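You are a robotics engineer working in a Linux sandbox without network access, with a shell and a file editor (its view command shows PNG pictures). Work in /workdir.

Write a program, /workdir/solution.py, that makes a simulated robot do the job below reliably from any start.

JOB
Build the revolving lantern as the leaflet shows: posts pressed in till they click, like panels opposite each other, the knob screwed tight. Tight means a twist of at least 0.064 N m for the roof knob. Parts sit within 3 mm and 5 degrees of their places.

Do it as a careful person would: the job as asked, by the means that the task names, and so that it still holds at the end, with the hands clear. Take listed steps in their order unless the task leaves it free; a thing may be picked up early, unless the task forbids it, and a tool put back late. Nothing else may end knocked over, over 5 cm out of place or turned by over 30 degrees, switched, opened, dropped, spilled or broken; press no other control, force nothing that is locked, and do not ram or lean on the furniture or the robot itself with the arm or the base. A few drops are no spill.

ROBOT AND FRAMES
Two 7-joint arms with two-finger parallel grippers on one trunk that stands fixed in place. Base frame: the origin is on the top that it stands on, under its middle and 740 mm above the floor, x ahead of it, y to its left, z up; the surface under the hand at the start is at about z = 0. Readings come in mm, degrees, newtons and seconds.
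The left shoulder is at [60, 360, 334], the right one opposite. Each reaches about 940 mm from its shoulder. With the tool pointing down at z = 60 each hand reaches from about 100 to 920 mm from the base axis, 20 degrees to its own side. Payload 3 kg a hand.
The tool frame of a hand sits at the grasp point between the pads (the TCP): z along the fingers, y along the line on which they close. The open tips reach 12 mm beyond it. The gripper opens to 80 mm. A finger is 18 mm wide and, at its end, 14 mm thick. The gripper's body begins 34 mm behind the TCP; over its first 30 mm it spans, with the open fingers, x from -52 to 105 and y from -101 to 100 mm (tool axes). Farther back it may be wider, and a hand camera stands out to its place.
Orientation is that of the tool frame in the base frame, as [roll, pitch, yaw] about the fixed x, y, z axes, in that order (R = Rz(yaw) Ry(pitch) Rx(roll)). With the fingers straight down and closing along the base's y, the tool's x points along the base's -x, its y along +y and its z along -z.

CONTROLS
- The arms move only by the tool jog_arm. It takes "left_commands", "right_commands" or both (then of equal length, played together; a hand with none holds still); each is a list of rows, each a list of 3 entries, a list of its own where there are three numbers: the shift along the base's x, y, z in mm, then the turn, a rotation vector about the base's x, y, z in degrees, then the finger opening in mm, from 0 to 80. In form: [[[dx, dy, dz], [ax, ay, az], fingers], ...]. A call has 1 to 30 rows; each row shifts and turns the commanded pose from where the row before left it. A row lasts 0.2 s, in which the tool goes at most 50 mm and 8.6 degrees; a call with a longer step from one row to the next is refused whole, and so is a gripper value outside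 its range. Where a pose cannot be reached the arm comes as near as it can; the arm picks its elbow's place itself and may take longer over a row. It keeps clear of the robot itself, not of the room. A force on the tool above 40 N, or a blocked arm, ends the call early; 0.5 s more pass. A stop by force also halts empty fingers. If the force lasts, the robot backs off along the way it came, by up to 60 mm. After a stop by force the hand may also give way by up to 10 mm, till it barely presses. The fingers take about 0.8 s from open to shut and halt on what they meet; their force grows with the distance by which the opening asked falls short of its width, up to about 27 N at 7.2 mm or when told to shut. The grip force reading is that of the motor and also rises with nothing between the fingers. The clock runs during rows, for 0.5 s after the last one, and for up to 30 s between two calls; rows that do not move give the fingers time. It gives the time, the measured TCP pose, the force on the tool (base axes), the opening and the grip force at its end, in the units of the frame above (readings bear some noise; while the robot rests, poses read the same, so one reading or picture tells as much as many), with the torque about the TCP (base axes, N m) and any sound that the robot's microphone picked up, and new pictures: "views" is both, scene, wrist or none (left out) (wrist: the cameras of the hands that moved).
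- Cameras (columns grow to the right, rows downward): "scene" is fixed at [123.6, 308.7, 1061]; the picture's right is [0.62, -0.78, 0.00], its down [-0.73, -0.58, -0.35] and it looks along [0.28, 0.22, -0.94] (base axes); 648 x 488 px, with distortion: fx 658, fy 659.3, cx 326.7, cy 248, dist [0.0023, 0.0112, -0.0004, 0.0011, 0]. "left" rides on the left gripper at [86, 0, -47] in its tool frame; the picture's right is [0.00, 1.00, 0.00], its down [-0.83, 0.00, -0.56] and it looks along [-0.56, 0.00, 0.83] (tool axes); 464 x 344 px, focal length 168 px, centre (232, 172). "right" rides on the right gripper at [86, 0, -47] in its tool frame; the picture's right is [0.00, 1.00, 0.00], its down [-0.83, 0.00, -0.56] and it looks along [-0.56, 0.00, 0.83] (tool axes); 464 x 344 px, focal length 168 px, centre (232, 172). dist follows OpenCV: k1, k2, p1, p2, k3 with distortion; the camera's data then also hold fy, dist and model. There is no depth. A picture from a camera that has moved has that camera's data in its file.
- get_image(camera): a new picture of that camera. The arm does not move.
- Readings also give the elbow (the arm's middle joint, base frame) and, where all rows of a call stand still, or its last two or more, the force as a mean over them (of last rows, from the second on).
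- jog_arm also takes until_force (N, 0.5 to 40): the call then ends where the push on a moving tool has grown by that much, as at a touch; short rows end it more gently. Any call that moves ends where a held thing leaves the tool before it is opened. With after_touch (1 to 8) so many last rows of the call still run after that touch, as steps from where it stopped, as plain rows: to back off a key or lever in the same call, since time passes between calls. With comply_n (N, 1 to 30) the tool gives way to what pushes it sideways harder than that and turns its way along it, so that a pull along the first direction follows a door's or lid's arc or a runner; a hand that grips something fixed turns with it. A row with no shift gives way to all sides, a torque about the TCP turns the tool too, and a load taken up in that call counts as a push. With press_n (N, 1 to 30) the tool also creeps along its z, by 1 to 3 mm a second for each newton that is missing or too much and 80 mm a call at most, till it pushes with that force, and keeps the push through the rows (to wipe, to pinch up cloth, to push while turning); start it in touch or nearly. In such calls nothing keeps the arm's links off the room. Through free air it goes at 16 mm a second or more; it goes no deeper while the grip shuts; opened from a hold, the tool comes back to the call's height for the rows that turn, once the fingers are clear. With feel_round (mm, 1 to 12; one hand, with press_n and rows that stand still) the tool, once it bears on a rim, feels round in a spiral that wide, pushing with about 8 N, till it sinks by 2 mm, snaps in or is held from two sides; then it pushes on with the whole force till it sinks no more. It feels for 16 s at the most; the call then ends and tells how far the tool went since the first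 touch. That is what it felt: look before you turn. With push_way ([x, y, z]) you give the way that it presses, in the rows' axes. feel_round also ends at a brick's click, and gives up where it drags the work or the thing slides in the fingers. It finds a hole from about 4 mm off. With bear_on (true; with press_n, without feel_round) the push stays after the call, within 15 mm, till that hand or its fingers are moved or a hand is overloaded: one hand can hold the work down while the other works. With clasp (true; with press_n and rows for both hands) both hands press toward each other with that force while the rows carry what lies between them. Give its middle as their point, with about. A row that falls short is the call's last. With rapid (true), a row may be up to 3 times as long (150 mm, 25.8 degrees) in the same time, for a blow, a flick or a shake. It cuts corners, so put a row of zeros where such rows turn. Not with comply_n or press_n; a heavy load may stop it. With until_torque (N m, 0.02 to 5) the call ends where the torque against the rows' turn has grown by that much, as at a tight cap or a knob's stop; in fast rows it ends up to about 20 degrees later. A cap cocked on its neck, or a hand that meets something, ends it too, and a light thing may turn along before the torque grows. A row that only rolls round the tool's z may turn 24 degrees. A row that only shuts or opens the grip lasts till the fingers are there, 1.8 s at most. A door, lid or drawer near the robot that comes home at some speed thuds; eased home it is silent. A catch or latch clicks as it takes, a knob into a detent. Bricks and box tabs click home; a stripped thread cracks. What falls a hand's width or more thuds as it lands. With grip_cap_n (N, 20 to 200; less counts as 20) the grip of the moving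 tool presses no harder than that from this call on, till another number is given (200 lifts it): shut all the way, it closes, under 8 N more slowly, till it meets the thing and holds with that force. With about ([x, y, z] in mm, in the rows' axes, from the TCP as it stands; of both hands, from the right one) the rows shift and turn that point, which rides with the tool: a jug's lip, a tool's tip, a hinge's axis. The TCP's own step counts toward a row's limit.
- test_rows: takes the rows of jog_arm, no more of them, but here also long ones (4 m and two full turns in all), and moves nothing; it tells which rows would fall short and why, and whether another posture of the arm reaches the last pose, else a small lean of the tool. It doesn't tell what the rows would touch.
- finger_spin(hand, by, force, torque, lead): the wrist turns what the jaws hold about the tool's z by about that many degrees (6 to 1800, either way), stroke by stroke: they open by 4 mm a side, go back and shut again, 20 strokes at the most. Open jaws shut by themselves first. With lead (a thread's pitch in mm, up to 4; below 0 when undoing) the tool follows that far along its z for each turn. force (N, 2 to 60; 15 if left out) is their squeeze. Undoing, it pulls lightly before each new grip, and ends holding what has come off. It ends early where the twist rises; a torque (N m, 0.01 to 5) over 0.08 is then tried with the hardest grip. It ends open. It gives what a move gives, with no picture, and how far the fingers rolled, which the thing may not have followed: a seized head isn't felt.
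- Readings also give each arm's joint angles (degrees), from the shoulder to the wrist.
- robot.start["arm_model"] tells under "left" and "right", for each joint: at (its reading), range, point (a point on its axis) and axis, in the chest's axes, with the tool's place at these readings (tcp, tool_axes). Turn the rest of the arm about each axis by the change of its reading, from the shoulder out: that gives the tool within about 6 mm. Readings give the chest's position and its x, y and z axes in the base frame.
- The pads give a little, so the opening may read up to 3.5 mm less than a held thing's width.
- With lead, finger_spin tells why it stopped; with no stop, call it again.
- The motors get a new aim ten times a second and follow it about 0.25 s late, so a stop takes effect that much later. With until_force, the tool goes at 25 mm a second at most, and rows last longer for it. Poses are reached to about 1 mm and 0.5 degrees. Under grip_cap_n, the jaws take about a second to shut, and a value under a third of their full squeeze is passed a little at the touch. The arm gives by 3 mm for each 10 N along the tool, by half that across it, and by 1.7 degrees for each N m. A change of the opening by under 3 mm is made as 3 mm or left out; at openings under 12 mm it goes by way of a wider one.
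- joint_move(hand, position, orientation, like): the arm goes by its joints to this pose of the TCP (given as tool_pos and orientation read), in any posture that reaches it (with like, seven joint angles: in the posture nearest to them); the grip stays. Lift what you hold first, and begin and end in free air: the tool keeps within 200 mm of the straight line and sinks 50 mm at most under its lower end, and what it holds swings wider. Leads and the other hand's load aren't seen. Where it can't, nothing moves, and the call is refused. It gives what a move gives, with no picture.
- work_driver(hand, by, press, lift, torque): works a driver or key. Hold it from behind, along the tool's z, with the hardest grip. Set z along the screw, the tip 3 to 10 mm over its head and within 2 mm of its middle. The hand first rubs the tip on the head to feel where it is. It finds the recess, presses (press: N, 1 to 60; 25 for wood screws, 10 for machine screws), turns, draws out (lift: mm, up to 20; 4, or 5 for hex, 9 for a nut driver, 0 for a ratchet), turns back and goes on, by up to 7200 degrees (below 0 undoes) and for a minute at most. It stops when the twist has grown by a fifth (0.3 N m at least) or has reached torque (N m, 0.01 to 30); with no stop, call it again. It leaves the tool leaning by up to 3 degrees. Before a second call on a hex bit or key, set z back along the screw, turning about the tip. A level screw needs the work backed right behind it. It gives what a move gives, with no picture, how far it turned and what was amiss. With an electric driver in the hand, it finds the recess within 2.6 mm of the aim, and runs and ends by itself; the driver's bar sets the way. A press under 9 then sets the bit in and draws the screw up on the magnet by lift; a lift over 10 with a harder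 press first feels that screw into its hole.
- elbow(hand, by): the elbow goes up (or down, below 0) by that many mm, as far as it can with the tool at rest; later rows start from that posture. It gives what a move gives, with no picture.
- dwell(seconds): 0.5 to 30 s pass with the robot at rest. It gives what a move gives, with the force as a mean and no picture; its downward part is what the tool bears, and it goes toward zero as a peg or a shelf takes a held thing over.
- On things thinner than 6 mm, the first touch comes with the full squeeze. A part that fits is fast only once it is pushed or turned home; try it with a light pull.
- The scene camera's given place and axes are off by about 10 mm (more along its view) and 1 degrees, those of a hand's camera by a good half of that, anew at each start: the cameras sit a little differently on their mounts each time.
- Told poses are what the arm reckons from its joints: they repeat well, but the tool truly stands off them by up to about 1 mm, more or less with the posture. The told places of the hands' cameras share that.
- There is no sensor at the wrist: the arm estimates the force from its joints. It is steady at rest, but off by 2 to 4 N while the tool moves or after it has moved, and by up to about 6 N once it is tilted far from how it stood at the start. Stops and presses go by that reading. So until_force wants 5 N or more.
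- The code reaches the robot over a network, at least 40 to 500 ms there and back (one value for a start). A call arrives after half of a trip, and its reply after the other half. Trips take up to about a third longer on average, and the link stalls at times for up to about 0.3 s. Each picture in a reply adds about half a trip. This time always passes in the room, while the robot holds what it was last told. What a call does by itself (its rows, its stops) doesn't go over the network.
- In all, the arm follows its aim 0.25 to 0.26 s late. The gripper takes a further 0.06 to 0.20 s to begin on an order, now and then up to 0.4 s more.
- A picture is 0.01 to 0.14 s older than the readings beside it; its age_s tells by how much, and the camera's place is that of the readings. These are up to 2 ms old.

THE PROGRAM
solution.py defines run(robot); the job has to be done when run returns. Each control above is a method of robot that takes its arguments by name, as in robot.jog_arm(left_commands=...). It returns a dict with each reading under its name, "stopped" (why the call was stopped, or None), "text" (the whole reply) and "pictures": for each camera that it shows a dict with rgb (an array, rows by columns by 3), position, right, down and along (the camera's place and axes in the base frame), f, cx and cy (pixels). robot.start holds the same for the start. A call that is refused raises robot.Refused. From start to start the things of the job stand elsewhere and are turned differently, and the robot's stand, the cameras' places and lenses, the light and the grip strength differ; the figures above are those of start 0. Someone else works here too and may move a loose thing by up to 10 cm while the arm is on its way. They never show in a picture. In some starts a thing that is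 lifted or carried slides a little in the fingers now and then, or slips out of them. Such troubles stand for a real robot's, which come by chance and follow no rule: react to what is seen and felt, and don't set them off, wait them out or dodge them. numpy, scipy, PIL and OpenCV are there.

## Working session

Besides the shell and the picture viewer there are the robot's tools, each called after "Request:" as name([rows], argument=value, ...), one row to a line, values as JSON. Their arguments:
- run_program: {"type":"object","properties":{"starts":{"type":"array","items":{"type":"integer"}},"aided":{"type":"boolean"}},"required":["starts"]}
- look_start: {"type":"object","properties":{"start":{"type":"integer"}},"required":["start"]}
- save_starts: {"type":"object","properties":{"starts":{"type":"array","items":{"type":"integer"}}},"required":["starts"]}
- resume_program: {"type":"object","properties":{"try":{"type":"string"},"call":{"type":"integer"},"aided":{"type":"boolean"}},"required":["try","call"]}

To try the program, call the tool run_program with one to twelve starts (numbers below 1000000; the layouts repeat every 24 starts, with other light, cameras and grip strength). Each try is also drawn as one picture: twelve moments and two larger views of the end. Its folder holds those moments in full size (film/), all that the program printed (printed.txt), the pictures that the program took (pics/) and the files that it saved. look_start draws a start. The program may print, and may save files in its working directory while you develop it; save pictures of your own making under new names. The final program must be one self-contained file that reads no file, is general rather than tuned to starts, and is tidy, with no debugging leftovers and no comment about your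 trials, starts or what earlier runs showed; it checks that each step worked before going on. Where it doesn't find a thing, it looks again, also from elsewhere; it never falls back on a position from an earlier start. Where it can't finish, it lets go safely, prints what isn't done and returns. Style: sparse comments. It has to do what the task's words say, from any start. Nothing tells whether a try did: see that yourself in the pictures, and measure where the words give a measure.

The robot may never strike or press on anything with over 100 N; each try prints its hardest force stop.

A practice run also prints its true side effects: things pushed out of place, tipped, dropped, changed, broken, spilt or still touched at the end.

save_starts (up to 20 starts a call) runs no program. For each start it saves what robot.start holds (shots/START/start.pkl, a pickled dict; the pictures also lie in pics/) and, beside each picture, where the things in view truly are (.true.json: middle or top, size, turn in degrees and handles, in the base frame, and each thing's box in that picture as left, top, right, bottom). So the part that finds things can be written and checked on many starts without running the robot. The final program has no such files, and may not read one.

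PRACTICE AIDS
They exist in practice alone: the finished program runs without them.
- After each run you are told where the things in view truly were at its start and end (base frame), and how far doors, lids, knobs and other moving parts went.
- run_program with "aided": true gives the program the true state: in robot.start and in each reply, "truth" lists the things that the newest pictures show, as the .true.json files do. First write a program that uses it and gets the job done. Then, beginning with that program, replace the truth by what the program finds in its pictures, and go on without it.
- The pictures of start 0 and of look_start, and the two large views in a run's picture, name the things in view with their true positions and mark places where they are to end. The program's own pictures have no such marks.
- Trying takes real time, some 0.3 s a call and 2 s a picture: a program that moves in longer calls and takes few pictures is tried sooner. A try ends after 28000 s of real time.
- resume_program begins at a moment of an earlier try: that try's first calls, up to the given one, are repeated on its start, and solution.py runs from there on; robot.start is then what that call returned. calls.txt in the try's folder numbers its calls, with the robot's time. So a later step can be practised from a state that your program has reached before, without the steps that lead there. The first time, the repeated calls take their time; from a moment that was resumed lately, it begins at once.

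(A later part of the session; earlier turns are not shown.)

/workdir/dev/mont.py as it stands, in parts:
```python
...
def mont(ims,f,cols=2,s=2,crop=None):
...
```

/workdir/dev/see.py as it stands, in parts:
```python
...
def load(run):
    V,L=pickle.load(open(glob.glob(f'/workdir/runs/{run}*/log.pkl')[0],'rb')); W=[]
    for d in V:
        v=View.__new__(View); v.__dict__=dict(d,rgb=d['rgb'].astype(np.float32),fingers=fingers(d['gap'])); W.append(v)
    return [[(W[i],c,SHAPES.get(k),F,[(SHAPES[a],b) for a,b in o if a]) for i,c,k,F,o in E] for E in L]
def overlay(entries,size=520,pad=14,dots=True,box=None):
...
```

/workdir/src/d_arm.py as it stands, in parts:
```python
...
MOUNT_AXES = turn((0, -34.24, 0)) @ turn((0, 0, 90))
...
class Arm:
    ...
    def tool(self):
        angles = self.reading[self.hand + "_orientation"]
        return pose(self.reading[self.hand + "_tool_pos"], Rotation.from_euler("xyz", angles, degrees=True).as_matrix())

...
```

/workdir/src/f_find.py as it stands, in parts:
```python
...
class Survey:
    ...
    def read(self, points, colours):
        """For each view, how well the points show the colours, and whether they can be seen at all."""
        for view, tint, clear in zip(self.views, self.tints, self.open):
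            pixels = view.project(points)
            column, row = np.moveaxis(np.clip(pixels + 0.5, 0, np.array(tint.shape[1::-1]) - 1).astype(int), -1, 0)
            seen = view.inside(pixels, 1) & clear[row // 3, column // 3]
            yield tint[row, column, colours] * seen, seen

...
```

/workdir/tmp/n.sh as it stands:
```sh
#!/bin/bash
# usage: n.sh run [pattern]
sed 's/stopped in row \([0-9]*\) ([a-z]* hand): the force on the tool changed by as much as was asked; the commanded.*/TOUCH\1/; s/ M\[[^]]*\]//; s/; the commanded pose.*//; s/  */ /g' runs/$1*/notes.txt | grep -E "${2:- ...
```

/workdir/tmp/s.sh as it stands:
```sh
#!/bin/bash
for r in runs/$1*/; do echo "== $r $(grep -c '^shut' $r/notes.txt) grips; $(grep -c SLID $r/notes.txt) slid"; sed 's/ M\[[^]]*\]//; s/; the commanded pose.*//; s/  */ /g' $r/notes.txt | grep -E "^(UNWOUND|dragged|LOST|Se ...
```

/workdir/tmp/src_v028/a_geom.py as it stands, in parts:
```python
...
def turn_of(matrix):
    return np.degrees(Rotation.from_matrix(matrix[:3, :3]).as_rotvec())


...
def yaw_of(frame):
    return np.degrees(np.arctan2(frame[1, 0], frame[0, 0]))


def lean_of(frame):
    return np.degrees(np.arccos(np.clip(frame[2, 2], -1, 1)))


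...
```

Request:
run_program(starts=[24,37,46,40,42,44], aided=true)

```text
start 24: the program ran to its end; ended at 720 s after 323 calls; force stops 0; side effects: none; picture: runs/032_start24/film.png
truly, at the start (base frame, mm): lantern base middle [344.0, 285.0, 11.0], turned -150.0 degrees; red lantern panel middle [450.0, 713.0, 59.0], turned -71.0 degrees; yellow lantern panel middle [526.0, 739.0, 59.0], turned -71.0 degrees; red lantern panel middle [488.0, 726.0, 59.0], turned -71.0 degrees; yellow lantern panel middle [564.0, 752.0, 59.0], turned -71.0 degrees; round lamp middle [315.0, 811.0, 12.0], turned -50.0 degrees; brass spindle middle [162.0, 666.0, 56.0], turned -85.0 degrees; picture drum middle [491.0, 307.0, 29.0], turned 103.0 degrees; top frame middle [219.0, 514.0, 6.0], turned 68.0 degrees; lantern roof middle [443.0, 513.0, 36.0], turned -94.0 degrees; grooved post middle [342.0, 680.0, 75.0], turned -85.0 degrees; grooved post middle [297.0, 677.0, 75.0], turned -85.0 degrees; grooved post middle [252.0, 673.0, 75.0], turned -85.0 degrees; grooved post middle [207.0, 669.0, 75.0], turned -85.0 degrees; roof knob middle [259.0, 748.0, 13.0], turned 168.0 degrees; mill leaflet middle [649.0, -135.0, 133.0], turned -90.0 degrees
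truly, at the end (base frame, mm): lantern base middle [420.0, 276.0, 11.0], turned -149.0 degrees; red lantern panel middle [450.0, 713.0, 59.0], turned -71.0 degrees; yellow lantern panel middle [526.0, 739.0, 59.0], turned -71.0 degrees; red lantern panel middle [488.0, 726.0, 59.0], turned -71.0 degrees; yellow lantern panel middle [564.0, 752.0, 59.0], turned -71.0 degrees; round lamp middle [420.0, 275.0, 26.0], turned -140.0 degrees; brass spindle middle [423.0, 276.0, 72.0], turned 104.0 degrees; picture drum middle [424.0, 277.0, 87.0], turned -98.0 degrees; top frame middle [219.0, 514.0, 6.0], turned 68.0 degrees; lantern roof middle [443.0, 513.0, 36.0], turned -94.0 degrees; grooved post middle [342.0, 680.0, 75.0], turned -85.0 degrees; grooved post middle [435.0, 384.0, 69.0], turned 177.0 degrees; grooved post middle [439.0, 350.0, 78.0], turned -150.0 degrees; grooved post middle [494.0, 257.0, 78.0], turned -149.0 degrees; roof knob middle [259.0, 748.0, 13.0], turned 168.0 degrees

start 37: the program ran to its end; ended at 1483 s after 1009 calls; force stops 0; side effects: none; picture: runs/032_start37/film.png
truly, at the start (base frame, mm): lantern base middle [182.0, -108.0, 11.0], turned 111.0 degrees; red lantern panel middle [387.0, 376.0, 59.0], turned -80.0 degrees; yellow lantern panel middle [466.0, 390.0, 59.0], turned -80.0 degrees; red lantern panel middle [426.0, 383.0, 59.0], turned -80.0 degrees; yellow lantern panel middle [505.0, 397.0, 59.0], turned -80.0 degrees; round lamp middle [31.0, 231.0, 12.0], turned 92.0 degrees; brass spindle middle [314.0, 247.0, 56.0], turned -85.0 degrees; picture drum middle [351.0, -106.0, 29.0], turned 103.0 degrees; top frame middle [261.0, 85.0, 6.0], turned -72.0 degrees; lantern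 roof middle [447.0, 39.0, 36.0], turned 73.0 degrees; grooved post middle [493.0, 263.0, 75.0], turned -85.0 degrees; grooved post middle [448.0, 259.0, 75.0], turned -85.0 degrees; grooved post middle [404.0, 255.0, 75.0], turned -85.0 degrees; grooved post middle [359.0, 251.0, 75.0], turned -85.0 degrees; roof knob middle [204.0, 417.0, 13.0], turned -137.0 degrees; lantern leaflet middle [649.0, 45.0, 133.0], turned -90.0 degrees
truly, at the end (base frame, mm): lantern base middle [182.0, -108.0, 11.0], turned 110.0 degrees; red lantern panel middle [164.0, -57.0, 76.0], turned -160.0 degrees; top frame middle [182.0, -107.0, 138.0], turned -71.0 degrees; lantern roof middle [182.0, -107.0, 172.0], turned 20.0 degrees; grooved post middle [113.0, -76.0, 78.0], turned 111.0 degrees; grooved post middle [214.0, -38.0, 78.0], turned -70.0 degrees; roof knob middle [182.0, -107.0, 215.0], turned -30.0 degrees; steel gear middle [340.0, -805.0, 9.0], turned -81.0 degrees; steel gear middle [245.0, -805.0, 9.0], turned -90.0 degrees; bridge plate middle [305.0, -710.0, 6.0], turned 0.0 degrees; mill bed middle [301.0, -535.0, 84.0], turned -90.0 degrees; end cap middle [465.0, -670.0, 8.0], turned -90.0 degrees; mill crank middle [480.0, -533.0, 31.0], turned -90.0 degrees

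start 46: the program ran to its end; ended at 771 s after 767 calls; force stops 0; side effects: none; picture: runs/032_start46/film.png
truly, at the start (base frame, mm): lantern base middle [199.0, -163.0, 11.0], turned -6.0 degrees; red lantern panel middle [445.0, 248.0, 59.0], turned -77.0 degrees; yellow lantern panel middle [523.0, 266.0, 59.0], turned -77.0 degrees; red lantern panel middle [484.0, 257.0, 59.0], turned -77.0 degrees; yellow lantern panel middle [562.0, 274.0, 59.0], turned -77.0 degrees; round lamp middle [294.0, 300.0, 12.0], turned -159.0 degrees; brass spindle middle [162.0, 234.0, 56.0], turned -93.0 degrees; picture drum middle [481.0, -171.0, 29.0], turned 165.0 degrees; top frame middle [179.0, 65.0, 6.0], turned -37.0 degrees; lantern roof middle [430.0, 28.0, 36.0], turned -91.0 degrees; grooved post middle [342.0, 225.0, 75.0], turned -93.0 degrees; grooved post middle [297.0, 228.0, 75.0], turned -93.0 degrees; grooved post middle [252.0, 230.0, 75.0], turned -93.0 degrees; grooved post middle [207.0, 232.0, 75.0], turned -93.0 degrees; roof knob middle [226.0, 323.0, 13.0], turned -6.0 degrees; lantern leaflet middle [644.0, -36.0, 133.0], turned -93.0 degrees
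truly, at the end (base frame, mm): lantern base middle [199.0, -163.0, 11.0], turned -6.0 degrees; red lantern panel middle [445.0, 248.0, 59.0], turned -77.0 degrees; yellow lantern panel middle [523.0, 266.0, 59.0], turned -77.0 degrees; red lantern panel middle [484.0, 257.0, 59.0], turned -77.0 degrees; yellow lantern panel middle [562.0, 274.0, 59.0], turned -77.0 degrees; round lamp middle [198.0, -163.0, 26.0], turned -168.0 degrees; brass spindle middle [90.0, -162.0, 14.0], turned 95.0 degrees; picture drum middle [481.0, -171.0, 29.0], turned 165.0 degrees; top frame middle [179.0, 65.0, 6.0], turned -37.0 degrees; lantern roof middle [430.0, 28.0, 36.0], turned -91.0 degrees; grooved post middle [342.0, 225.0, 75.0], turned -93.0 degrees; grooved post middle [297.0, 228.0, 75.0], turned -93.0 degrees; grooved post middle [252.0, 230.0, 75.0], turned -93.0 degrees; grooved post middle [207.0, 232.0, 75.0], turned -93.0 degrees; roof knob middle [226.0, 323.0, 13.0], turned -6.0 degrees; bridge plate middle [305.0, -760.0, 6.0], turned 0.0 degrees

start 40: the program ran to its end; ended at 392 s after 278 calls; force stops 0; side effects: none; picture: runs/032_start40/film.png
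truly, at the start (base frame, mm): lantern base middle [239.0, -10.0, 11.0], turned -177.0 degrees; red lantern panel middle [342.0, 462.0, 59.0], turned -83.0 degrees; yellow lantern panel middle [421.0, 472.0, 59.0], turned -83.0 degrees; red lantern panel middle [381.0, 467.0, 59.0], turned -83.0 degrees; yellow lantern panel middle [461.0, 477.0, 59.0], turned -83.0 degrees; round lamp middle [175.0, 441.0, 12.0], turned 62.0 degrees; brass spindle middle [242.0, 332.0, 56.0], turned -91.0 degrees; picture drum middle [486.0, -84.0, 29.0], turned 133.0 degrees; top frame middle [234.0, 177.0, 6.0], turned -92.0 degrees; lantern roof middle [451.0, 140.0, 36.0], turned 101.0 degrees; grooved post middle [422.0, 330.0, 75.0], turned -91.0 degrees; grooved post middle [377.0, 331.0, 75.0], turned -91.0 degrees; grooved post middle [332.0, 331.0, 75.0], turned -91.0 degrees; grooved post middle [287.0, 332.0, 75.0], turned -91.0 degrees; roof knob middle [87.0, 198.0, 13.0], turned 106.0 degrees; lantern leaflet middle [654.0, 111.0, 133.0], turned -89.0 degrees
truly, at the end (base frame, mm): lantern base middle [239.0, -10.0, 11.0], turned -177.0 degrees; red lantern panel middle [342.0, 462.0, 59.0], turned -83.0 degrees; yellow lantern panel middle [421.0, 472.0, 59.0], turned -83.0 degrees; red lantern panel middle [381.0, 467.0, 59.0], turned -83.0 degrees; yellow lantern panel middle [461.0, 477.0, 59.0], turned -83.0 degrees; round lamp middle [240.0, -11.0, 26.0], turned -157.0 degrees; brass spindle middle [242.0, 332.0, 56.0], turned -91.0 degrees; picture drum middle [486.0, -84.0, 29.0], turned 133.0 degrees; top frame middle [234.0, 177.0, 6.0], turned -92.0 degrees; lantern roof middle [451.0, 140.0, 36.0], turned 101.0 degrees; grooved post middle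 [422.0, 330.0, 75.0], turned -91.0 degrees; grooved post middle [377.0, 331.0, 75.0], turned -91.0 degrees; grooved post middle [332.0, 331.0, 75.0], turned -91.0 degrees; grooved post middle [287.0, 332.0, 75.0], turned -91.0 degrees; roof knob middle [87.0, 198.0, 13.0], turned 106.0 degrees; steel gear middle [340.0, -705.0, 9.0], turned -81.0 degrees

start 42: the program ran to its end; ended at 1161 s after 554 calls; force stops 0; side effects: none; picture: runs/032_start42/film.png
truly, at the start (base frame, mm): lantern base middle [223.0, -90.0, 11.0], turned 65.0 degrees; red lantern panel middle [464.0, 369.0, 59.0], turned -78.0 degrees; yellow lantern panel middle [542.0, 386.0, 59.0], turned -78.0 degrees; red lantern panel middle [503.0, 378.0, 59.0], turned -78.0 degrees; yellow lantern panel middle [581.0, 395.0, 59.0], turned -78.0 degrees; round lamp middle [146.0, 245.0, 12.0], turned 87.0 degrees; brass spindle middle [276.0, 272.0, 56.0], turned -95.0 degrees; picture drum middle [469.0, -196.0, 29.0], turned -175.0 degrees; top frame middle [224.0, 105.0, 6.0], turned -74.0 degrees; lantern roof middle [431.0, 106.0, 36.0], turned -88.0 degrees; grooved post middle [455.0, 257.0, 75.0], turned -95.0 degrees; grooved post middle [410.0, 261.0, 75.0], turned -95.0 degrees; grooved post middle [365.0, 265.0, 75.0], turned -95.0 degrees; grooved post middle [320.0, 268.0, 75.0], turned -95.0 degrees; roof knob middle [211.0, 320.0, 13.0], turned -107.0 degrees; lantern leaflet middle [653.0, 84.0, 133.0], turned -89.0 degrees
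truly, at the end (base frame, mm): lantern base middle [223.0, -89.0, 11.0], turned 64.0 degrees; top frame middle [222.0, -89.0, 138.0], turned -27.0 degrees; lantern roof middle [222.0, -88.0, 172.0], turned 65.0 degrees; grooved post middle [151.0, -114.0, 78.0], turned -25.0 degrees; grooved post middle [198.0, -17.0, 78.0], turned -116.0 degrees; grooved post middle [295.0, -64.0, 78.0], turned -116.0 degrees; roof knob middle [222.0, -88.0, 215.0], turned 95.0 degrees; steel gear middle [340.0, -805.0, 9.0], turned -81.0 degrees; steel gear middle [245.0, -805.0, 9.0], turned -90.0 degrees; bridge plate middle [305.0, -710.0, 6.0], turned 0.0 degrees; mill bed middle [301.0, -535.0, 84.0], turned -90.0 degrees; end cap middle [465.0, -670.0, 8.0], turned -90.0 degrees; mill crank middle [480.0, -533.0, 31.0], turned -90.0 degrees

start 44: the program ran to its end; ended at 1314 s after 608 calls; force stops 0; side effects: none; picture: runs/032_start44/film.png
truly, at the start (base frame, mm): lantern base middle [370.0, -132.0, 11.0], turned 89.0 degrees; red lantern panel middle [325.0, 388.0, 59.0], turned -98.0 degrees; yellow lantern panel middle [404.0, 377.0, 59.0], turned -98.0 degrees; red lantern panel middle [364.0, 383.0, 59.0], turned -98.0 degrees; yellow lantern panel middle [444.0, 371.0, 59.0], turned -98.0 degrees; round lamp middle [236.0, 405.0, 12.0], turned -159.0 degrees; brass spindle middle [210.0, 270.0, 56.0], turned -91.0 degrees; picture drum middle [371.0, 12.0, 29.0], turned -5.0 degrees; top frame middle [230.0, 77.0, 6.0], turned -98.0 degrees; lantern roof middle [424.0, 136.0, 36.0], turned 3.0 degrees; grooved post middle [390.0, 266.0, 75.0], turned -91.0 degrees; grooved post middle [345.0, 267.0, 75.0], turned -91.0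 degrees; grooved post middle [300.0, 268.0, 75.0], turned -91.0 degrees; grooved post middle [255.0, 269.0, 75.0], turned -91.0 degrees; roof knob middle [509.0, 365.0, 13.0], turned 93.0 degrees; lantern leaflet middle [625.0, 59.0, 133.0], turned -85.0 degrees
truly, at the end (base frame, mm): lantern base middle [372.0, -133.0, 11.0], turned 89.0 degrees; yellow lantern panel middle [372.0, -79.0, 76.0], turned 179.0 degrees; red lantern panel middle [318.0, -132.0, 76.0], turned -91.0 degrees; top frame middle [372.0, -133.0, 138.0], turned -92.0 degrees; lantern roof middle [372.0, -133.0, 172.0], turned -91.0 degrees; grooved post middle [317.0, -186.0, 78.0], turned -91.0 degrees; grooved post middle [318.0, -78.0, 78.0], turned -91.0 degrees; grooved post middle [426.0, -80.0, 78.0], turned -91.0 degrees; roof knob middle [372.0, -133.0, 215.0], turned 79.0 degrees; steel gear middle [340.0, -805.0, 9.0], turned -81.0 degrees; steel gear middle [245.0, -805.0, 9.0], turned -90.0 degrees; bridge plate middle [305.0, -710.0, 6.0], turned 0.0 degrees; mill bed middle [301.0, -535.0, 84.0], turned -90.0 degrees; end cap middle [465.0, -670.0, 8.0], turned -90.0 degrees; mill crank middle [480.0, -533.0, 31.0], turned -90.0 degrees
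```

```bash
cd /workdir; tmp/s.sh 032
```

```text
== runs/032_start24/ 6 grips; 1 slid
dragged [420. 276.] l t376 [494.2 257. 117.1] F[-1.9 0. -3.3] gap 17.9/34 
LOST post l t455 [438.8 346.7 278. ] F[ 1.3 1.1 -0.2] gap 0.0/27 heard: thud | stopped in row 16 (left hand): the held thing left the tool
Setback: the post is not in the fingers
found post [292.97 679.61 74.54] 0.68
Setback: the post could not be reached: the post is not where it was
found post [462.14 343.51 8.99] 90.00
<run_path>.Failed: the post is not to be found
doubts []
== runs/032_start37/ 18 grips; 0 slid
short r t213 [ 95.2 179.5 170.8] F[-1.1 1. 1.3] gap 51.9/0 stopped in row 3 (right hand): the arm was blocked (arm near the robot's body)
Setback: the lamp could not be reached: the right hand could not get to [ 94. 179. 132.]
found lamp [ 30.5 232.31 12. ] 0.00
UNWOUND right 0.99 [ 75. 1. 14. 108. -0. 81. -0.] r t262 [ 71.6 167.9 380.3] F[-1.2 -0.4 -2. ] gap 80.0/0 
UNWOUND right 3.37 [ 61. -14. 2. 125. 0. 79. -1.] r t384 [254.3 35.1 379.7] F[-0.4 0.6 -0.4] gap 46.8/0 
found knob [204.5 417.7 12.82] 92.00
UNWOUND left 2.39 [ 45. -14. 2. 126. 0. 79. -0.] l t1072 [358.6 37.2 379.5] F[ 1.1 -0.2 -2.2] gap 39.4/0 
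found knob [312.16 90.92 12.73] 92.01
LOST knob r t1133 [317.3 86. 171.5] F[ 1. 1.1 -3.8] gap 0.0/25 heard: thud | stopped in row 6 (right hand): the held thing left the tool
Setback: the knob is not in the fingers
found knob [380.42 44.66 12.75] 91.99
UNWOUND left 2.27 [ 29. 1. 23. 108. -0. 81. 0.] l t1218 [389.4 -54.3 379.7] F[ 0.6 -0.5 -1.1] gap 38.6/0 
found knob [397.25 -47.87 18. ] 0.00
knob 0.81 [ 0.88 -0.48 3.45]
knob 0.81 [1.18 0.56 1.2 ]
knob 0.89 [1.21 0.45 0.14]
DONE
doubts []
== runs/032_start40/ 1 grips; 0 slid
 OFF red lantern panel 12
 OFF yellow lantern panel 9
 OFF red lantern panel 10
 OFF yellow lantern panel 7
 OFF round lamp 6
 OFF brass spindle 41
 OFF grooved post 41
 OFF grooved post 4
 OFF grooved post 4
 OFF grooved post 5
 OFF roof knob 11
MISS lamp 8.67
UNWOUND left 2.38 [ 63. -14. 2. 125. 1. 79. -0.] l t225 [244.1 -40.2 379.8] F[ 0.5 -1. 0.8] gap 46.7/0 
Setback: there is no way to bring the spindle to its place
found spindle [201.26 328.71 56. ] 0.01
<run_path>.Failed: the spindle is not to be found
doubts []
== runs/032_start42/ 17 grips; 0 slid
Setback: the frame could not be reached: the frame is not where it was
found frame [141.58 135.67 -0. ] 0.00
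found knob [211.11 319.84 12.79] 91.99
found knob [382.59 69.46 12.76] 92.01
LOST knob l t875 [377.5 73. 126.6] F[1.5 0.9 0.8] gap 0.0/31 stopped in row 4 (left hand): the held thing left the tool
Setback: the knob is not in the fingers
found knob [387.25 -16.66 12.74] 92.01
found knob [323.83 108.82 18. ] 0.00
knob 0.94 [0.63 0.02 3.32]
knob 0.93 [1.81 0.54 0.58]
knob 0.91 [-0.06 1.79 0.4 ]
DONE
doubts []
== runs/032_start44/ 16 grips; 2 slid
UNWOUND left 3.33 [ 51. 7. 6. 101. -1. 82. 0.] l t101 [ 365.8 -109. 379.6] F[-0.1 -0.3 -0.9] gap 79.6/0 
short l t189 [252.7 472.7 119.3] F[ 0.2 -0.4 -1.8] gap 51.7/0 left hand out of reach, approached as far as the arm can: row 1 (row 1: the arm would me
Setback: the lamp could not be reached: the left hand could not get to [246. 436. 78.]
UNWOUND left 1.11 [-32. -14. -1. 125. -0. 79. 0.] l t198 [432.5 594.9 380.1] F[-0.7 -0.8 -1.4] gap 51.7/0 
found lamp [235.88 404.28 12. ] 0.00
UNWOUND left 2.18 [ 54. 6. 4. 101. -0. 82. 0.] l t317 [ 355.7 -115.6 380. ] F[ 0.2 -0.6 -1.7] gap 46.9/0 
found knob [509.43 364.81 12.83] 92.00
found knob [219.1 50.66 18. ] 0.00
knob 0.87 [0.08 1.59 4.26]
knob 0.87 [-0.01 0.03 1.32]
knob 0.94 [-0.2 -0.78 0.86]
DONE
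doubts []
== runs/032_start46/ 2 grips; 3 slid
 OFF yellow lantern panel 5
 OFF grooved post 5
 OFF grooved post 5
Setback: the spindle does not sit right
found spindle [ 91.3 -161.86 15.09] 101.77
Setback: there is no way to bring the spindle to its place
found spindle [ 89.83 -162.63 13.83] 104.55
UNWOUND left 3.64 [-145. -7. -5. 118. -0. 79. 0.] l t426 [-355.9 599.9 380.2] F[-1.2 0.9 1.9] gap 80.0/0 
Setback: there is no way to bring the spindle to its place
found spindle [ 89.44 -162.88 12.46] 103.79
UNWOUND left 1.22 [ 65. 1. 14. 108. -0. 81. 0.] l t462 [ 164.9 -158. 379.8] F[-1.2 -0.5 -0.4] gap 80.0/0 
Setback: there is no way to bring the spindle to its place
found spindle [ 89.18 -163.03 12.44] 104.59
Setback: there is no way to bring the spindle to its place
found spindle [ 90.98 -162.5 12.53] 102.16
Setback: there is no way to bring the spindle to its place
found spindle [ 89.3 -162.97 13.34] 104.56
Setback: there is no way to bring the spindle to its place
found spindle [ 89.87 -162.54 14.06] 105.57
Setback: there is no way to bring the spindle to its place
<run_path>.Failed: the spindle could not be fitted: there is no way to bring the spindle to its place
doubts []
```

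```bash
cd /workdir; tmp/n.sh 032_start40 . 170 | grep -v "^posture" | grep -v "^ no" | head -75
```

```text
stock base [[0.93, 0.44, 0.0]]
stock frame [[0.88, 0.48, 0.0]]
stock roof [[0.85, 0.42, 0.0]]
stock rack [[0.65, 0.39, 0.0], [0.65, 0.38, 0.0]]
stock stand [[0.63, 0.49, 0.0], [0.63, 0.49, 0.0]]
stock drum [[0.72, 0.44, 0.0]]
stock lamp [[0.72, 0.38, 0.0], [0.7, 0.34, 0.0]]
stock knob [[0.85, 0.68, 88.04], [0.85, 0.64, 88.05]]
#0 lens left [ 0.42 4.55 11.46 0.72 0.76 -1.08 -2.07 4.93 1.82] 0.99
#1 lens right [ 4.7 3.74 11.6 0.24 -0.25 0.93 -0.13 1.76 -3.15] 0.98
#2 survey
stock base [[0.89, 0.28, 0.0]]
stock frame [[0.92, 0.54, 0.0]]
stock roof [[0.83, 0.4, 0.0]]
stock rack [[0.53, 0.39, 0.01], [0.59, 0.34, 0.0]]
stock stand [[0.49, 0.43, 0.0], [0.45, 0.37, 0.0]]
stock drum [[0.72, 0.35, 0.0]]
stock lamp [[0.76, 0.34, 0.0]]
stock knob [[0.81, 0.51, 0.0], [0.81, 0.47, 92.0]]
 OFF red lantern panel 12
 OFF yellow lantern panel 9
 OFF red lantern panel 10
 OFF yellow lantern panel 7
 OFF round lamp 6
 OFF brass spindle 41
 OFF grooved post 41
 OFF grooved post 4
 OFF grooved post 4
 OFF grooved post 5
 OFF roof knob 11
== left 9.49 tilt 42 yaw -100 [-0.17 0.88] 
#3 refit lamp [-4.77 0.72 -0.02 0. -0. 0. ] 0.86
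#4 refit lamp [-0.13 -0.12 0.06 0. -0. -0. ] 0.93
down [ 0.6 0.61 -0.01] l t182 [176.1 447.7 24.4] F[-0.9 -0.7 -0.8] gap 51.8/0 
shut l t184 [176.2 447.7 24.4] F[-1.3 0. -0.3] gap 32.6/28 
== left 0.00 tilt 42 yaw 42 [0. 0.] 
#5 held lamp 0.83 1.68 1.78
 err lamp [-0.2 -0.6 0.5] tilt 1 0.3
#6 lantern [ 1.2 -2.72 -0.2 -0.04 -0.03 2.56] 1.00
#7 held lamp 0.88 1.83 1.89
 err lamp [-0.9 -0.2 0.9] tilt 0 0.4
#8 lantern [-0.55 0.89 -0.16 -0.04 -0.04 0.22] 0.87
off [-0.36 -0.03 0.43] [ 0.4 0.05 -0.43]
#9 held lamp 0.85 1.73 1.79
 err lamp [0. 0. 1.5] tilt 1 0.2
#10 lantern [-0.12 -0.44 -0.02 -0.04 -0.04 0.02] 0.82
off [-0.64 -0.13 0.09] [0.01 0.17 0.11]
in 22.67 l t204 [234.8 -17.1 45.8] F[ 0.1 -0.2 0.9] gap 32.6/28 TOUCH4
MISS lamp 8.67
#11 held lamp 0.83 1.70 1.84
 err lamp [-0.3 0. 1.4] tilt 1 0.5
#12 lantern [ 0.15 -0.35 -0.2 -0.04 -0.04 -0.05] 0.94
#13 held lamp 0.89 1.83 1.85
 err lamp [-0.7 -0.2 0.9] tilt 0 0.3
#14 lantern [ 0.01 0.17 -0.18 -0.04 -0.04 0.02] 0.88
off [-0.49 0.37 0.36] [ 0.33 -0.02 0.13]
#15 held lamp 0.90 1.88 1.89
 err lamp [-0.8 0.1 1.4] tilt 1 0.2
#16 lantern [-0.46 -0.16 0.46 -0.02 -0.02 0.21] 0.86
off [ 0.06 -0.66 -0.94] [ 0.06 0.19 -0.6 ]
in 15.53 l t212 [234.7 -17. 38.7] F[-0.9 0.8 2.9] gap 32.6/28 TOUCH5
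press 15.44 l t215 [234.8 -17. 38.6] F[-0.9 1.8 5.9] gap 32.6/28 
eased 16.13 l t216 [234.8 -17.4 39.3] F[-1.2 0.4 1.5] gap 32.6/28 
 truth lantern base [239.0, -10.0, 11.0] -177.00 0 [0.0, 22.0]
 truth round lamp [240.0, -11.0, 26.0] -157.00 0 [14.0, 38.0]
#17 lantern [ 0.9 -0.55 -0.21 -0.03 -0.03 -0.37] 0.99
#18 refit lamp [-0.28 -0.08 0.25 -0. 0. -0. ] 1.00
seat lamp 1.00 [0.19 0.23 0.25] [ 0. -0. -0.]
UNWOUND left 2.38 [ 63. -14. 2. 125. 1. 79. -0.] l t225 [244.1 -40.2 379.8] F[ 0.5 -1. 0.8] gap 46.7/0 
Setback: there is no way to bring the spindle to its place
#19 refit spindle [-0.52 -0.76 -0.05 0.59 0.88 -0. ] 0.16
search rack [[0.51, 0.68, 0.01], [0.51, 0.66, 0.01], [0.6, 0.41, 0.01]] [376.89 328.34 0. ]
#20 refit spindle [0. 0. 0. 0. 0. 0.] 0.00
#21 search spindle [] None
#22 refit spindle [-0.37 -1.12 -0. 0.56 -0.07 -0. ] 0.03
```

```bash
cd /workdir && tmp/n.sh 032_start46 . 170 | grep -v "^posture" | grep -v "^ no" | sed -n '20,95p'
```

```text
 OFF yellow lantern panel 5
 OFF grooved post 5
 OFF grooved post 5
== right 5.96 tilt 24 yaw 50 [0. 0.] 
#3 refit lamp [-1.82 -0.44 0.24 -0. 0. -0.01] 0.90
#4 refit lamp [ 0.14 0.26 0.66 -0.01 0. -0.01] 0.73
down [-0.18 0.07 0.33] r t147 [296.2 301.3 24.3] F[-1.1 -0.3 3.7] gap 52.0/0 
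shut r t148 [296.2 301.3 24.3] F[-0.7 0.3 3.3] gap 32.7/40 
== right 2.56 tilt 24 yaw 34 [0. 0.] 
#5 held lamp 0.47 0.95 1.05
 err lamp [-0.1 0.1 1.9] tilt 1 0.3
#6 lantern [ 0. -0.55 0.08 -0.01 -0.03 0.06] 0.96
#7 held lamp 0.47 0.92 1.04
 err lamp [ 0.2 -0.3 1.2] tilt 0 0.3
#8 lantern [-0.32 0.31 -0.03 -0.03 -0.04 0.05] 0.90
off [-0.21 0.06 0.22] [ 0.26 0.01 -0.1 ]
#9 held lamp 0.52 1.05 1.16
 err lamp [-0.1 0. 1.4] tilt 1 0.5
#10 lantern [ 0.31 -0.1 0.28 -0.03 -0.06 -0.02] 0.88
off [-0.28 -0.54 -0.05] [-0.44 0.12 -0.11]
in 15.09 r t163 [ 202.9 -160. 38.5] F[-0.3 -0.8 2.1] gap 32.7/40 TOUCH5
press 14.99 r t165 [ 202.1 -160.6 38.4] F[-1. 0.5 4.7] gap 32.7/40 
eased 16.19 r t166 [ 202.1 -160.5 39.6] F[-1. -0.6 0.1] gap 32.7/40 
 truth lantern base [199.0, -163.0, 11.0] -6.00 0 [0.0, 22.0]
 truth round lamp [198.0, -163.0, 26.0] -168.00 0 [14.0, 38.0]
#11 lantern [ 0.21 0.41 0.04 -0.04 -0.04 0.08] 0.96
#12 refit lamp [-1.57 -1.32 0.55 -0. 0. -0. ] 0.79
seat lamp 0.79 [-1.16 -1.69 0.55] [-0. 0. -0.]
== left 13.45 tilt 44 yaw 86 [0. 0.] 
#13 refit spindle [-0.54 0.11 -0.06 -0.29 0.09 0. ] 0.74
#14 refit spindle [ 0.2 0.37 -0.07 0.1 -0.23 0. ] 0.74
down [0.13 0.06 0.64] l t205 [162.4 230.3 108.9] F[-0.6 -1. 1.9] gap 26.1/0 
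shut l t207 [162.3 230.3 108.9] F[-0.4 -1.3 2. ] gap 2.5/40 
== left 0.00 tilt 44 yaw 174 [0. 0.] 
#15 held spindle 0.62 1.19 1.79
SLID [-7.73 0.54 6.17] [-0.16 -2.17 -0.2 ]
 err spindle [ 9.7 -1.7 -4.6] tilt 1 2.0
#16 lantern [ 0.45 1.15 -0.14 0. -0. 0.55] 0.96
#17 held spindle 0.65 1.22 1.38
 err spindle [ 8.5 -0.9 -6. ] tilt 2 1.2
#18 lantern [-0.03 -0.38 -0.29 0. -0. 0.04] 1.00
off [-0.7 3.2 -0. ] [ 1.03 0.59 -0.3 ]
#19 held spindle 0.65 1.15 1.49
SLID [-11.22 -0.19 7.27] [0.35 2.8 0.62]
 err spindle [ 18.7 -1.1 -13.6] tilt 1 1.8
#20 lantern [-0.19 -0.04 -0.19 -0. -0. 0.04] 0.99
off [ -0.98 -0.28 -12.63] [ 1.75 0.27 -0.32]
#21 held spindle 0.74 1.49 1.66
SLID [-2.82 0.21 0.88] [0.1 0.72 0.17]
 err spindle [ 20.8 -1.1 -15.8] tilt 1 0.6
#22 lantern [-0.15 0.17 -0.16 0. -0. 0.02] 0.99
off [ 0.43 -0.18 -2.58] [ 0.57 -0.18 0.19]
in 13.67 l t223 [ 195.9 -163.4 144.1] F[-2.1 -0.9 0.6] gap 2.5/40 
 truth lantern base [199.0, -163.0, 11.0] -6.00 0 [0.0, 22.0]
 truth brass spindle [90.0, -162.0, 14.0] 95.00 104 [-8.0, 37.0]
#23 lantern [ 0.39 -0.15 -0.16 -0. 0. -0.21] 0.96
#24 leaning spindle [-0.09 0.02 -0.01 1.77 -0.83 -0. ] 0.50
seat spindle 0.50 [ 0.3 -0.01 -0. ] [-0.66 -1.84 -0. ]
#25 lantern [-0.09 -1. 0.04 0.01 -0.01 0.29] 0.95
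#26 leaning spindle [-0.19 0.03 -0.02 -0.17 -4.58 -0. ] 0.11
seat spindle 0.11 [ 0.04 -0.53 0. ] [-4.58 -0.21 -0. ]
Setback: the spindle does not sit right
#27 refit spindle [-4.23 -0.23 -0.01 -2.05 0.49 0.01] 0.16
search rack [] None
#28 refit spindle [ 4.53 5.54 0.11 -1.46 -1.94 -0.1 ] 0.21
#29 search spindle [] None
#30 refit spindle [-2.01 1.21 -0.07 -4.2 1.43 -0.01] 0.12
search rack [[0.74, 0.55, 0.01], [0.74, 0.53, 0.0], [0.64, 0.56, 0.0]] [252.58 228.52 0. ]
#31 refit spindle [ 4.47 2.96 0.05 -0.03 -2.22 0. ] 0.16
#32 search spindle [[0.61, 0.56, 89.7], [0.63, 0.5, 106.41], [0.61, 0.5, 91.7], [0.61, 0.48, 91.7]] [ 154.35 -153.83 11.48]
search rack [] None
#33 refit spindle [0. 0. 0. 0. 0. 0.] 0.00
#34 search spindle [[0.76, 0.63, 101.77]] [ 140.72 -149.65 25.7 ]
 truth brass spindle [90.0, -162.0, 14.0] 95.00 104 [-8.0, 37.0]
found spindle [ 91.3 -161.86 15.09] 101.77
Setback: there is no way to bring the spindle to its place
```

```bash
cd /workdir && python3 - <<'EOF'
import sys; sys.argv=['x']
exec(open('dev/see.py').read().split("if __name__")[0])
L=load('032_start40')
for n in (0,1):
    for e in L[n]:
        v=e[0]; print(n,v.hand,v.tool[:3,3],'yaw %.0f tilt %.0f'%(yaw_of(v.tool),180-lean_of(v.tool)),v.told[:3,3],e[3][:3,3],yaw_of(e[3]), v.focal, v.centre, v.dist, turn_of(MOUNT_AXES.T@v.tool[:3,:3].T@v.told[:3,:3]))
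ims=[('%d'%n,overlay([e],400,box=(232,172,232))) for n in (0,1) for e in L[n]]
mont(ims,'tmp/a.png',3,1)
EOF
grep -h "lens " runs/02[4-8]*/notes.txt runs/032*/notes.txt | cut -d' ' -f2- | sed 's/  */ /g'
```

```text
0 left [252.7 -12.4 110.4] yaw -164 tilt 12 [181.08 -32.36 174.25] [239.29 -10.97   0.  ] 5.396232969314817 [167.5 167.5] [231.5 171.5] [0. 0. 0. 0. 0.] [ 0.15  0.01 -0.04]
0 left [241.   -8.2 111.8] yaw 86 tilt 0 [247.47  77.64 158.65] [239.29 -10.97   0.  ] 5.396232969314817 [167.5 167.5] [231.5 171.5] [0. 0. 0. 0. 0.] [ 0.03 -0.09 -0.16]
0 left [246.6 -18.1 111.6] yaw -24 tilt 0 [325.37 -53.23 158.15] [239.29 -10.97   0.  ] 5.396232969314817 [167.5 167.5] [231.5 171.5] [0. 0. 0. 0. 0.] [-0.05  0.06  0.03]
1 right [251.5 -14.2 111. ] yaw 163 tilt 13 [181.04   7.7  175.5 ] [239.17  -9.21   0.  ] 2.246682238967629 [167.5 167.5] [231.5 171.5] [0. 0. 0. 0. 0.] [ 0.11 -0.   -0.06]
1 right [239.7 -18.2 111.3] yaw -87 tilt 0 [ 244.08 -104.33  157.85] [239.17  -9.21   0.  ] 2.246682238967629 [167.5 167.5] [231.5 171.5] [0. 0. 0. 0. 0.] [0.01 0.04 0.07]
1 right [245.4  -8.2 111.1] yaw 23 tilt 0 [324.71  24.63 158.4 ] [239.17  -9.21   0.  ] 2.246682238967629 [167.5 167.5] [231.5 171.5] [0. 0. 0. 0. 0.] [-0.13 -0.03 -0.01]
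lens left [ 2.89 0.14 -4.66 -0.09 0.16 -0.34 -1.63 -1.57 1.06] 0.96
lens right [ 2.11 -4.05 5.35 0.21 0.31 -0.41 1.8 -0.15 -0.57] 0.56
lens right [ 1.14 -4.76 7.75 0.43 0.45 -0.38 -4.32 -3.82 0.57] 0.93
lens left [-2.29 -0.17 1.82 -0.53 0.14 0.46 2.93 -5.7 -0.5 ] 0.97
lens right [-0.02 0.7 0.03 0.5 -1.01 1. 0.28 0.15 -0.67] 0.96
lens left [-2.23 -0.44 -4.61 -0.19 0.28 -0.2 -2.16 -0.77 0.32] 0.96
lens right [-0.06 0.96 8.92 -0.17 0.18 0.19 0.27 -0.15 -0.43] 0.99
lens left [-5.93 -4.29 -0.72 0.1 -0.14 -1.15 1.95 2.22 0.36] 0.99
lens right [-1.62 4.42 -0.87 -0.01 -0.3 0.72 0.48 0.66 -1.17] 0.96
lens left [ 1.06 6.05 -15.78 0.15 -0.04 -0.02 -1.74 5.23 -0.2 ] 0.92
lens right [ 2.89 1.98 4.82 -0.24 -0.08 0.48 0.03 0.01 -0.24] 0.97
lens left [-1.05 -1.96 -7.54 -0.06 0.52 -0.23 -0.86 2.63 0.73] 0.98
lens right [ 0.22 1.21 -0.05 -0.23 0.12 0.52 0.17 0.58 -1.24] 0.96
lens left [-2.4 -1.47 3.66 -0.54 0.2 0.31 2.86 -5.5 -0.43] 0.99
lens right [-1.52 -0.24 2.04 0.46 -0.5 0.1 0.27 0.04 0.16] 0.98
lens left [-1.74 1. -6.65 -0.08 0.12 0.35 -1.97 -1.63 -0.27] 0.95
lens right [-0.51 2.08 7.17 -0.15 0.26 0.01 -0.01 -0.02 0.36] 0.99
lens left [ 0.98 4.05 -12.38 0.12 -0.04 0.1 -1.83 6.23 0.01] 0.93
lens right [ 3.1 0.13 8.2 -0.28 -0.13 0.62 0.23 0.06 -0.27] 0.98
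lens left [ 0.06 -2.57 -6.57 -0.09 0.18 0.28 -0.87 2.65 0.09] 0.99
lens right [-0.4 0.69 0.92 -0.25 0.32 0.14 0.07 0.79 -0.16] 0.96
lens left [-0.95 1.22 9.69 -0.14 0.23 -0.01 0.92 6.28 -0.11] 0.98
lens right [-2.79 3.69 -2.6 0.13 0.43 0.19 -0.44 -0.33 -0.85] 0.98
lens left [-2.23 0.83 -6.49 -0.14 0.27 0.08 -2.34 -1.23 -0.11] 0.97
lens right [-0.1 1.99 7.06 -0.18 0.13 0.2 -0.05 -0.05 -0.16] 0.99
lens left [ 1.66 3.56 -0.29 -0.61 -0.1 0.19 5.48 5.42 -0.2 ] 0.97
lens right [-1.47 6.49 3.86 -0.36 -0.4 -0.17 0.22 0.17 -0.13] 0.98
lens left [ 2.85 -1.32 14.16 0.45 -0.5 -0.32 -0.46 2.17 0.64] 0.98
lens right [ 2.87 1.35 -3.26 -0.29 -0.13 -0.09 0.34 0.26 -0.58] 0.98
lens left [-2.8 3.53 1.47 0.11 0.16 -0.74 -6.42 -3.26 0.54] 0.95
lens right [ 5.25 -9.78 1.48 -0.17 -0.12 -0.11 -0.37 0.12 -0.61] 0.98
lens left [ 1.32 0.56 0.68 0.53 0.23 -0.06 8.27 3.42 1.11] 0.99
lens right [-3.66 5.82 1. -0.4 0.17 -0.49 -0.1 -0.04 -0.39] 0.97
lens left [-0.72 1.3 9.55 -0.1 0.13 0.33 0.92 6.45 -0.64] 0.98
lens right [-2.98 3.54 -2.52 0.12 0.53 0.08 -0.5 -0.31 -0.39] 0.98
lens left [ 3.07 -1.32 14.15 0.46 -0.57 -0.22 -0.48 2.26 0.52] 0.96
lens right [ 2.87 1.25 -3.28 -0.31 -0.1 -0.29 0.4 0.3 -0.3 ] 0.98
lens left [ 0.42 4.55 11.46 0.72 0.76 -1.08 -2.07 4.93 1.82] 0.99
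lens right [ 4.7 3.74 11.6 0.24 -0.25 0.93 -0.13 1.76 -3.15] 0.98
lens left [-4.28 5.28 0.31 -0.21 0.28 -0.55 7.66 -0.02 0.56] 0.98
lens right [ 4.27 2.05 5.19 0.15 0.54 0.1 0.61 0.36 -0.28] 0.97
lens left [-1.03 4.46 -5.83 0.09 0.02 -0.14 -1.85 -6.07 -0.45] 0.98
lens right [ 3.01 -0.95 6.91 -0.06 0.36 -0.34 0.07 -0.23 1.1 ] 0.98
lens left [ 1.04 0.45 0.7 0.48 0.3 -0.38 8.38 3.64 1.42] 0.99
lens right [-3.1 6.2 1.18 -0.34 0.03 -0.41 0.01 0.17 -0.85] 0.97
```

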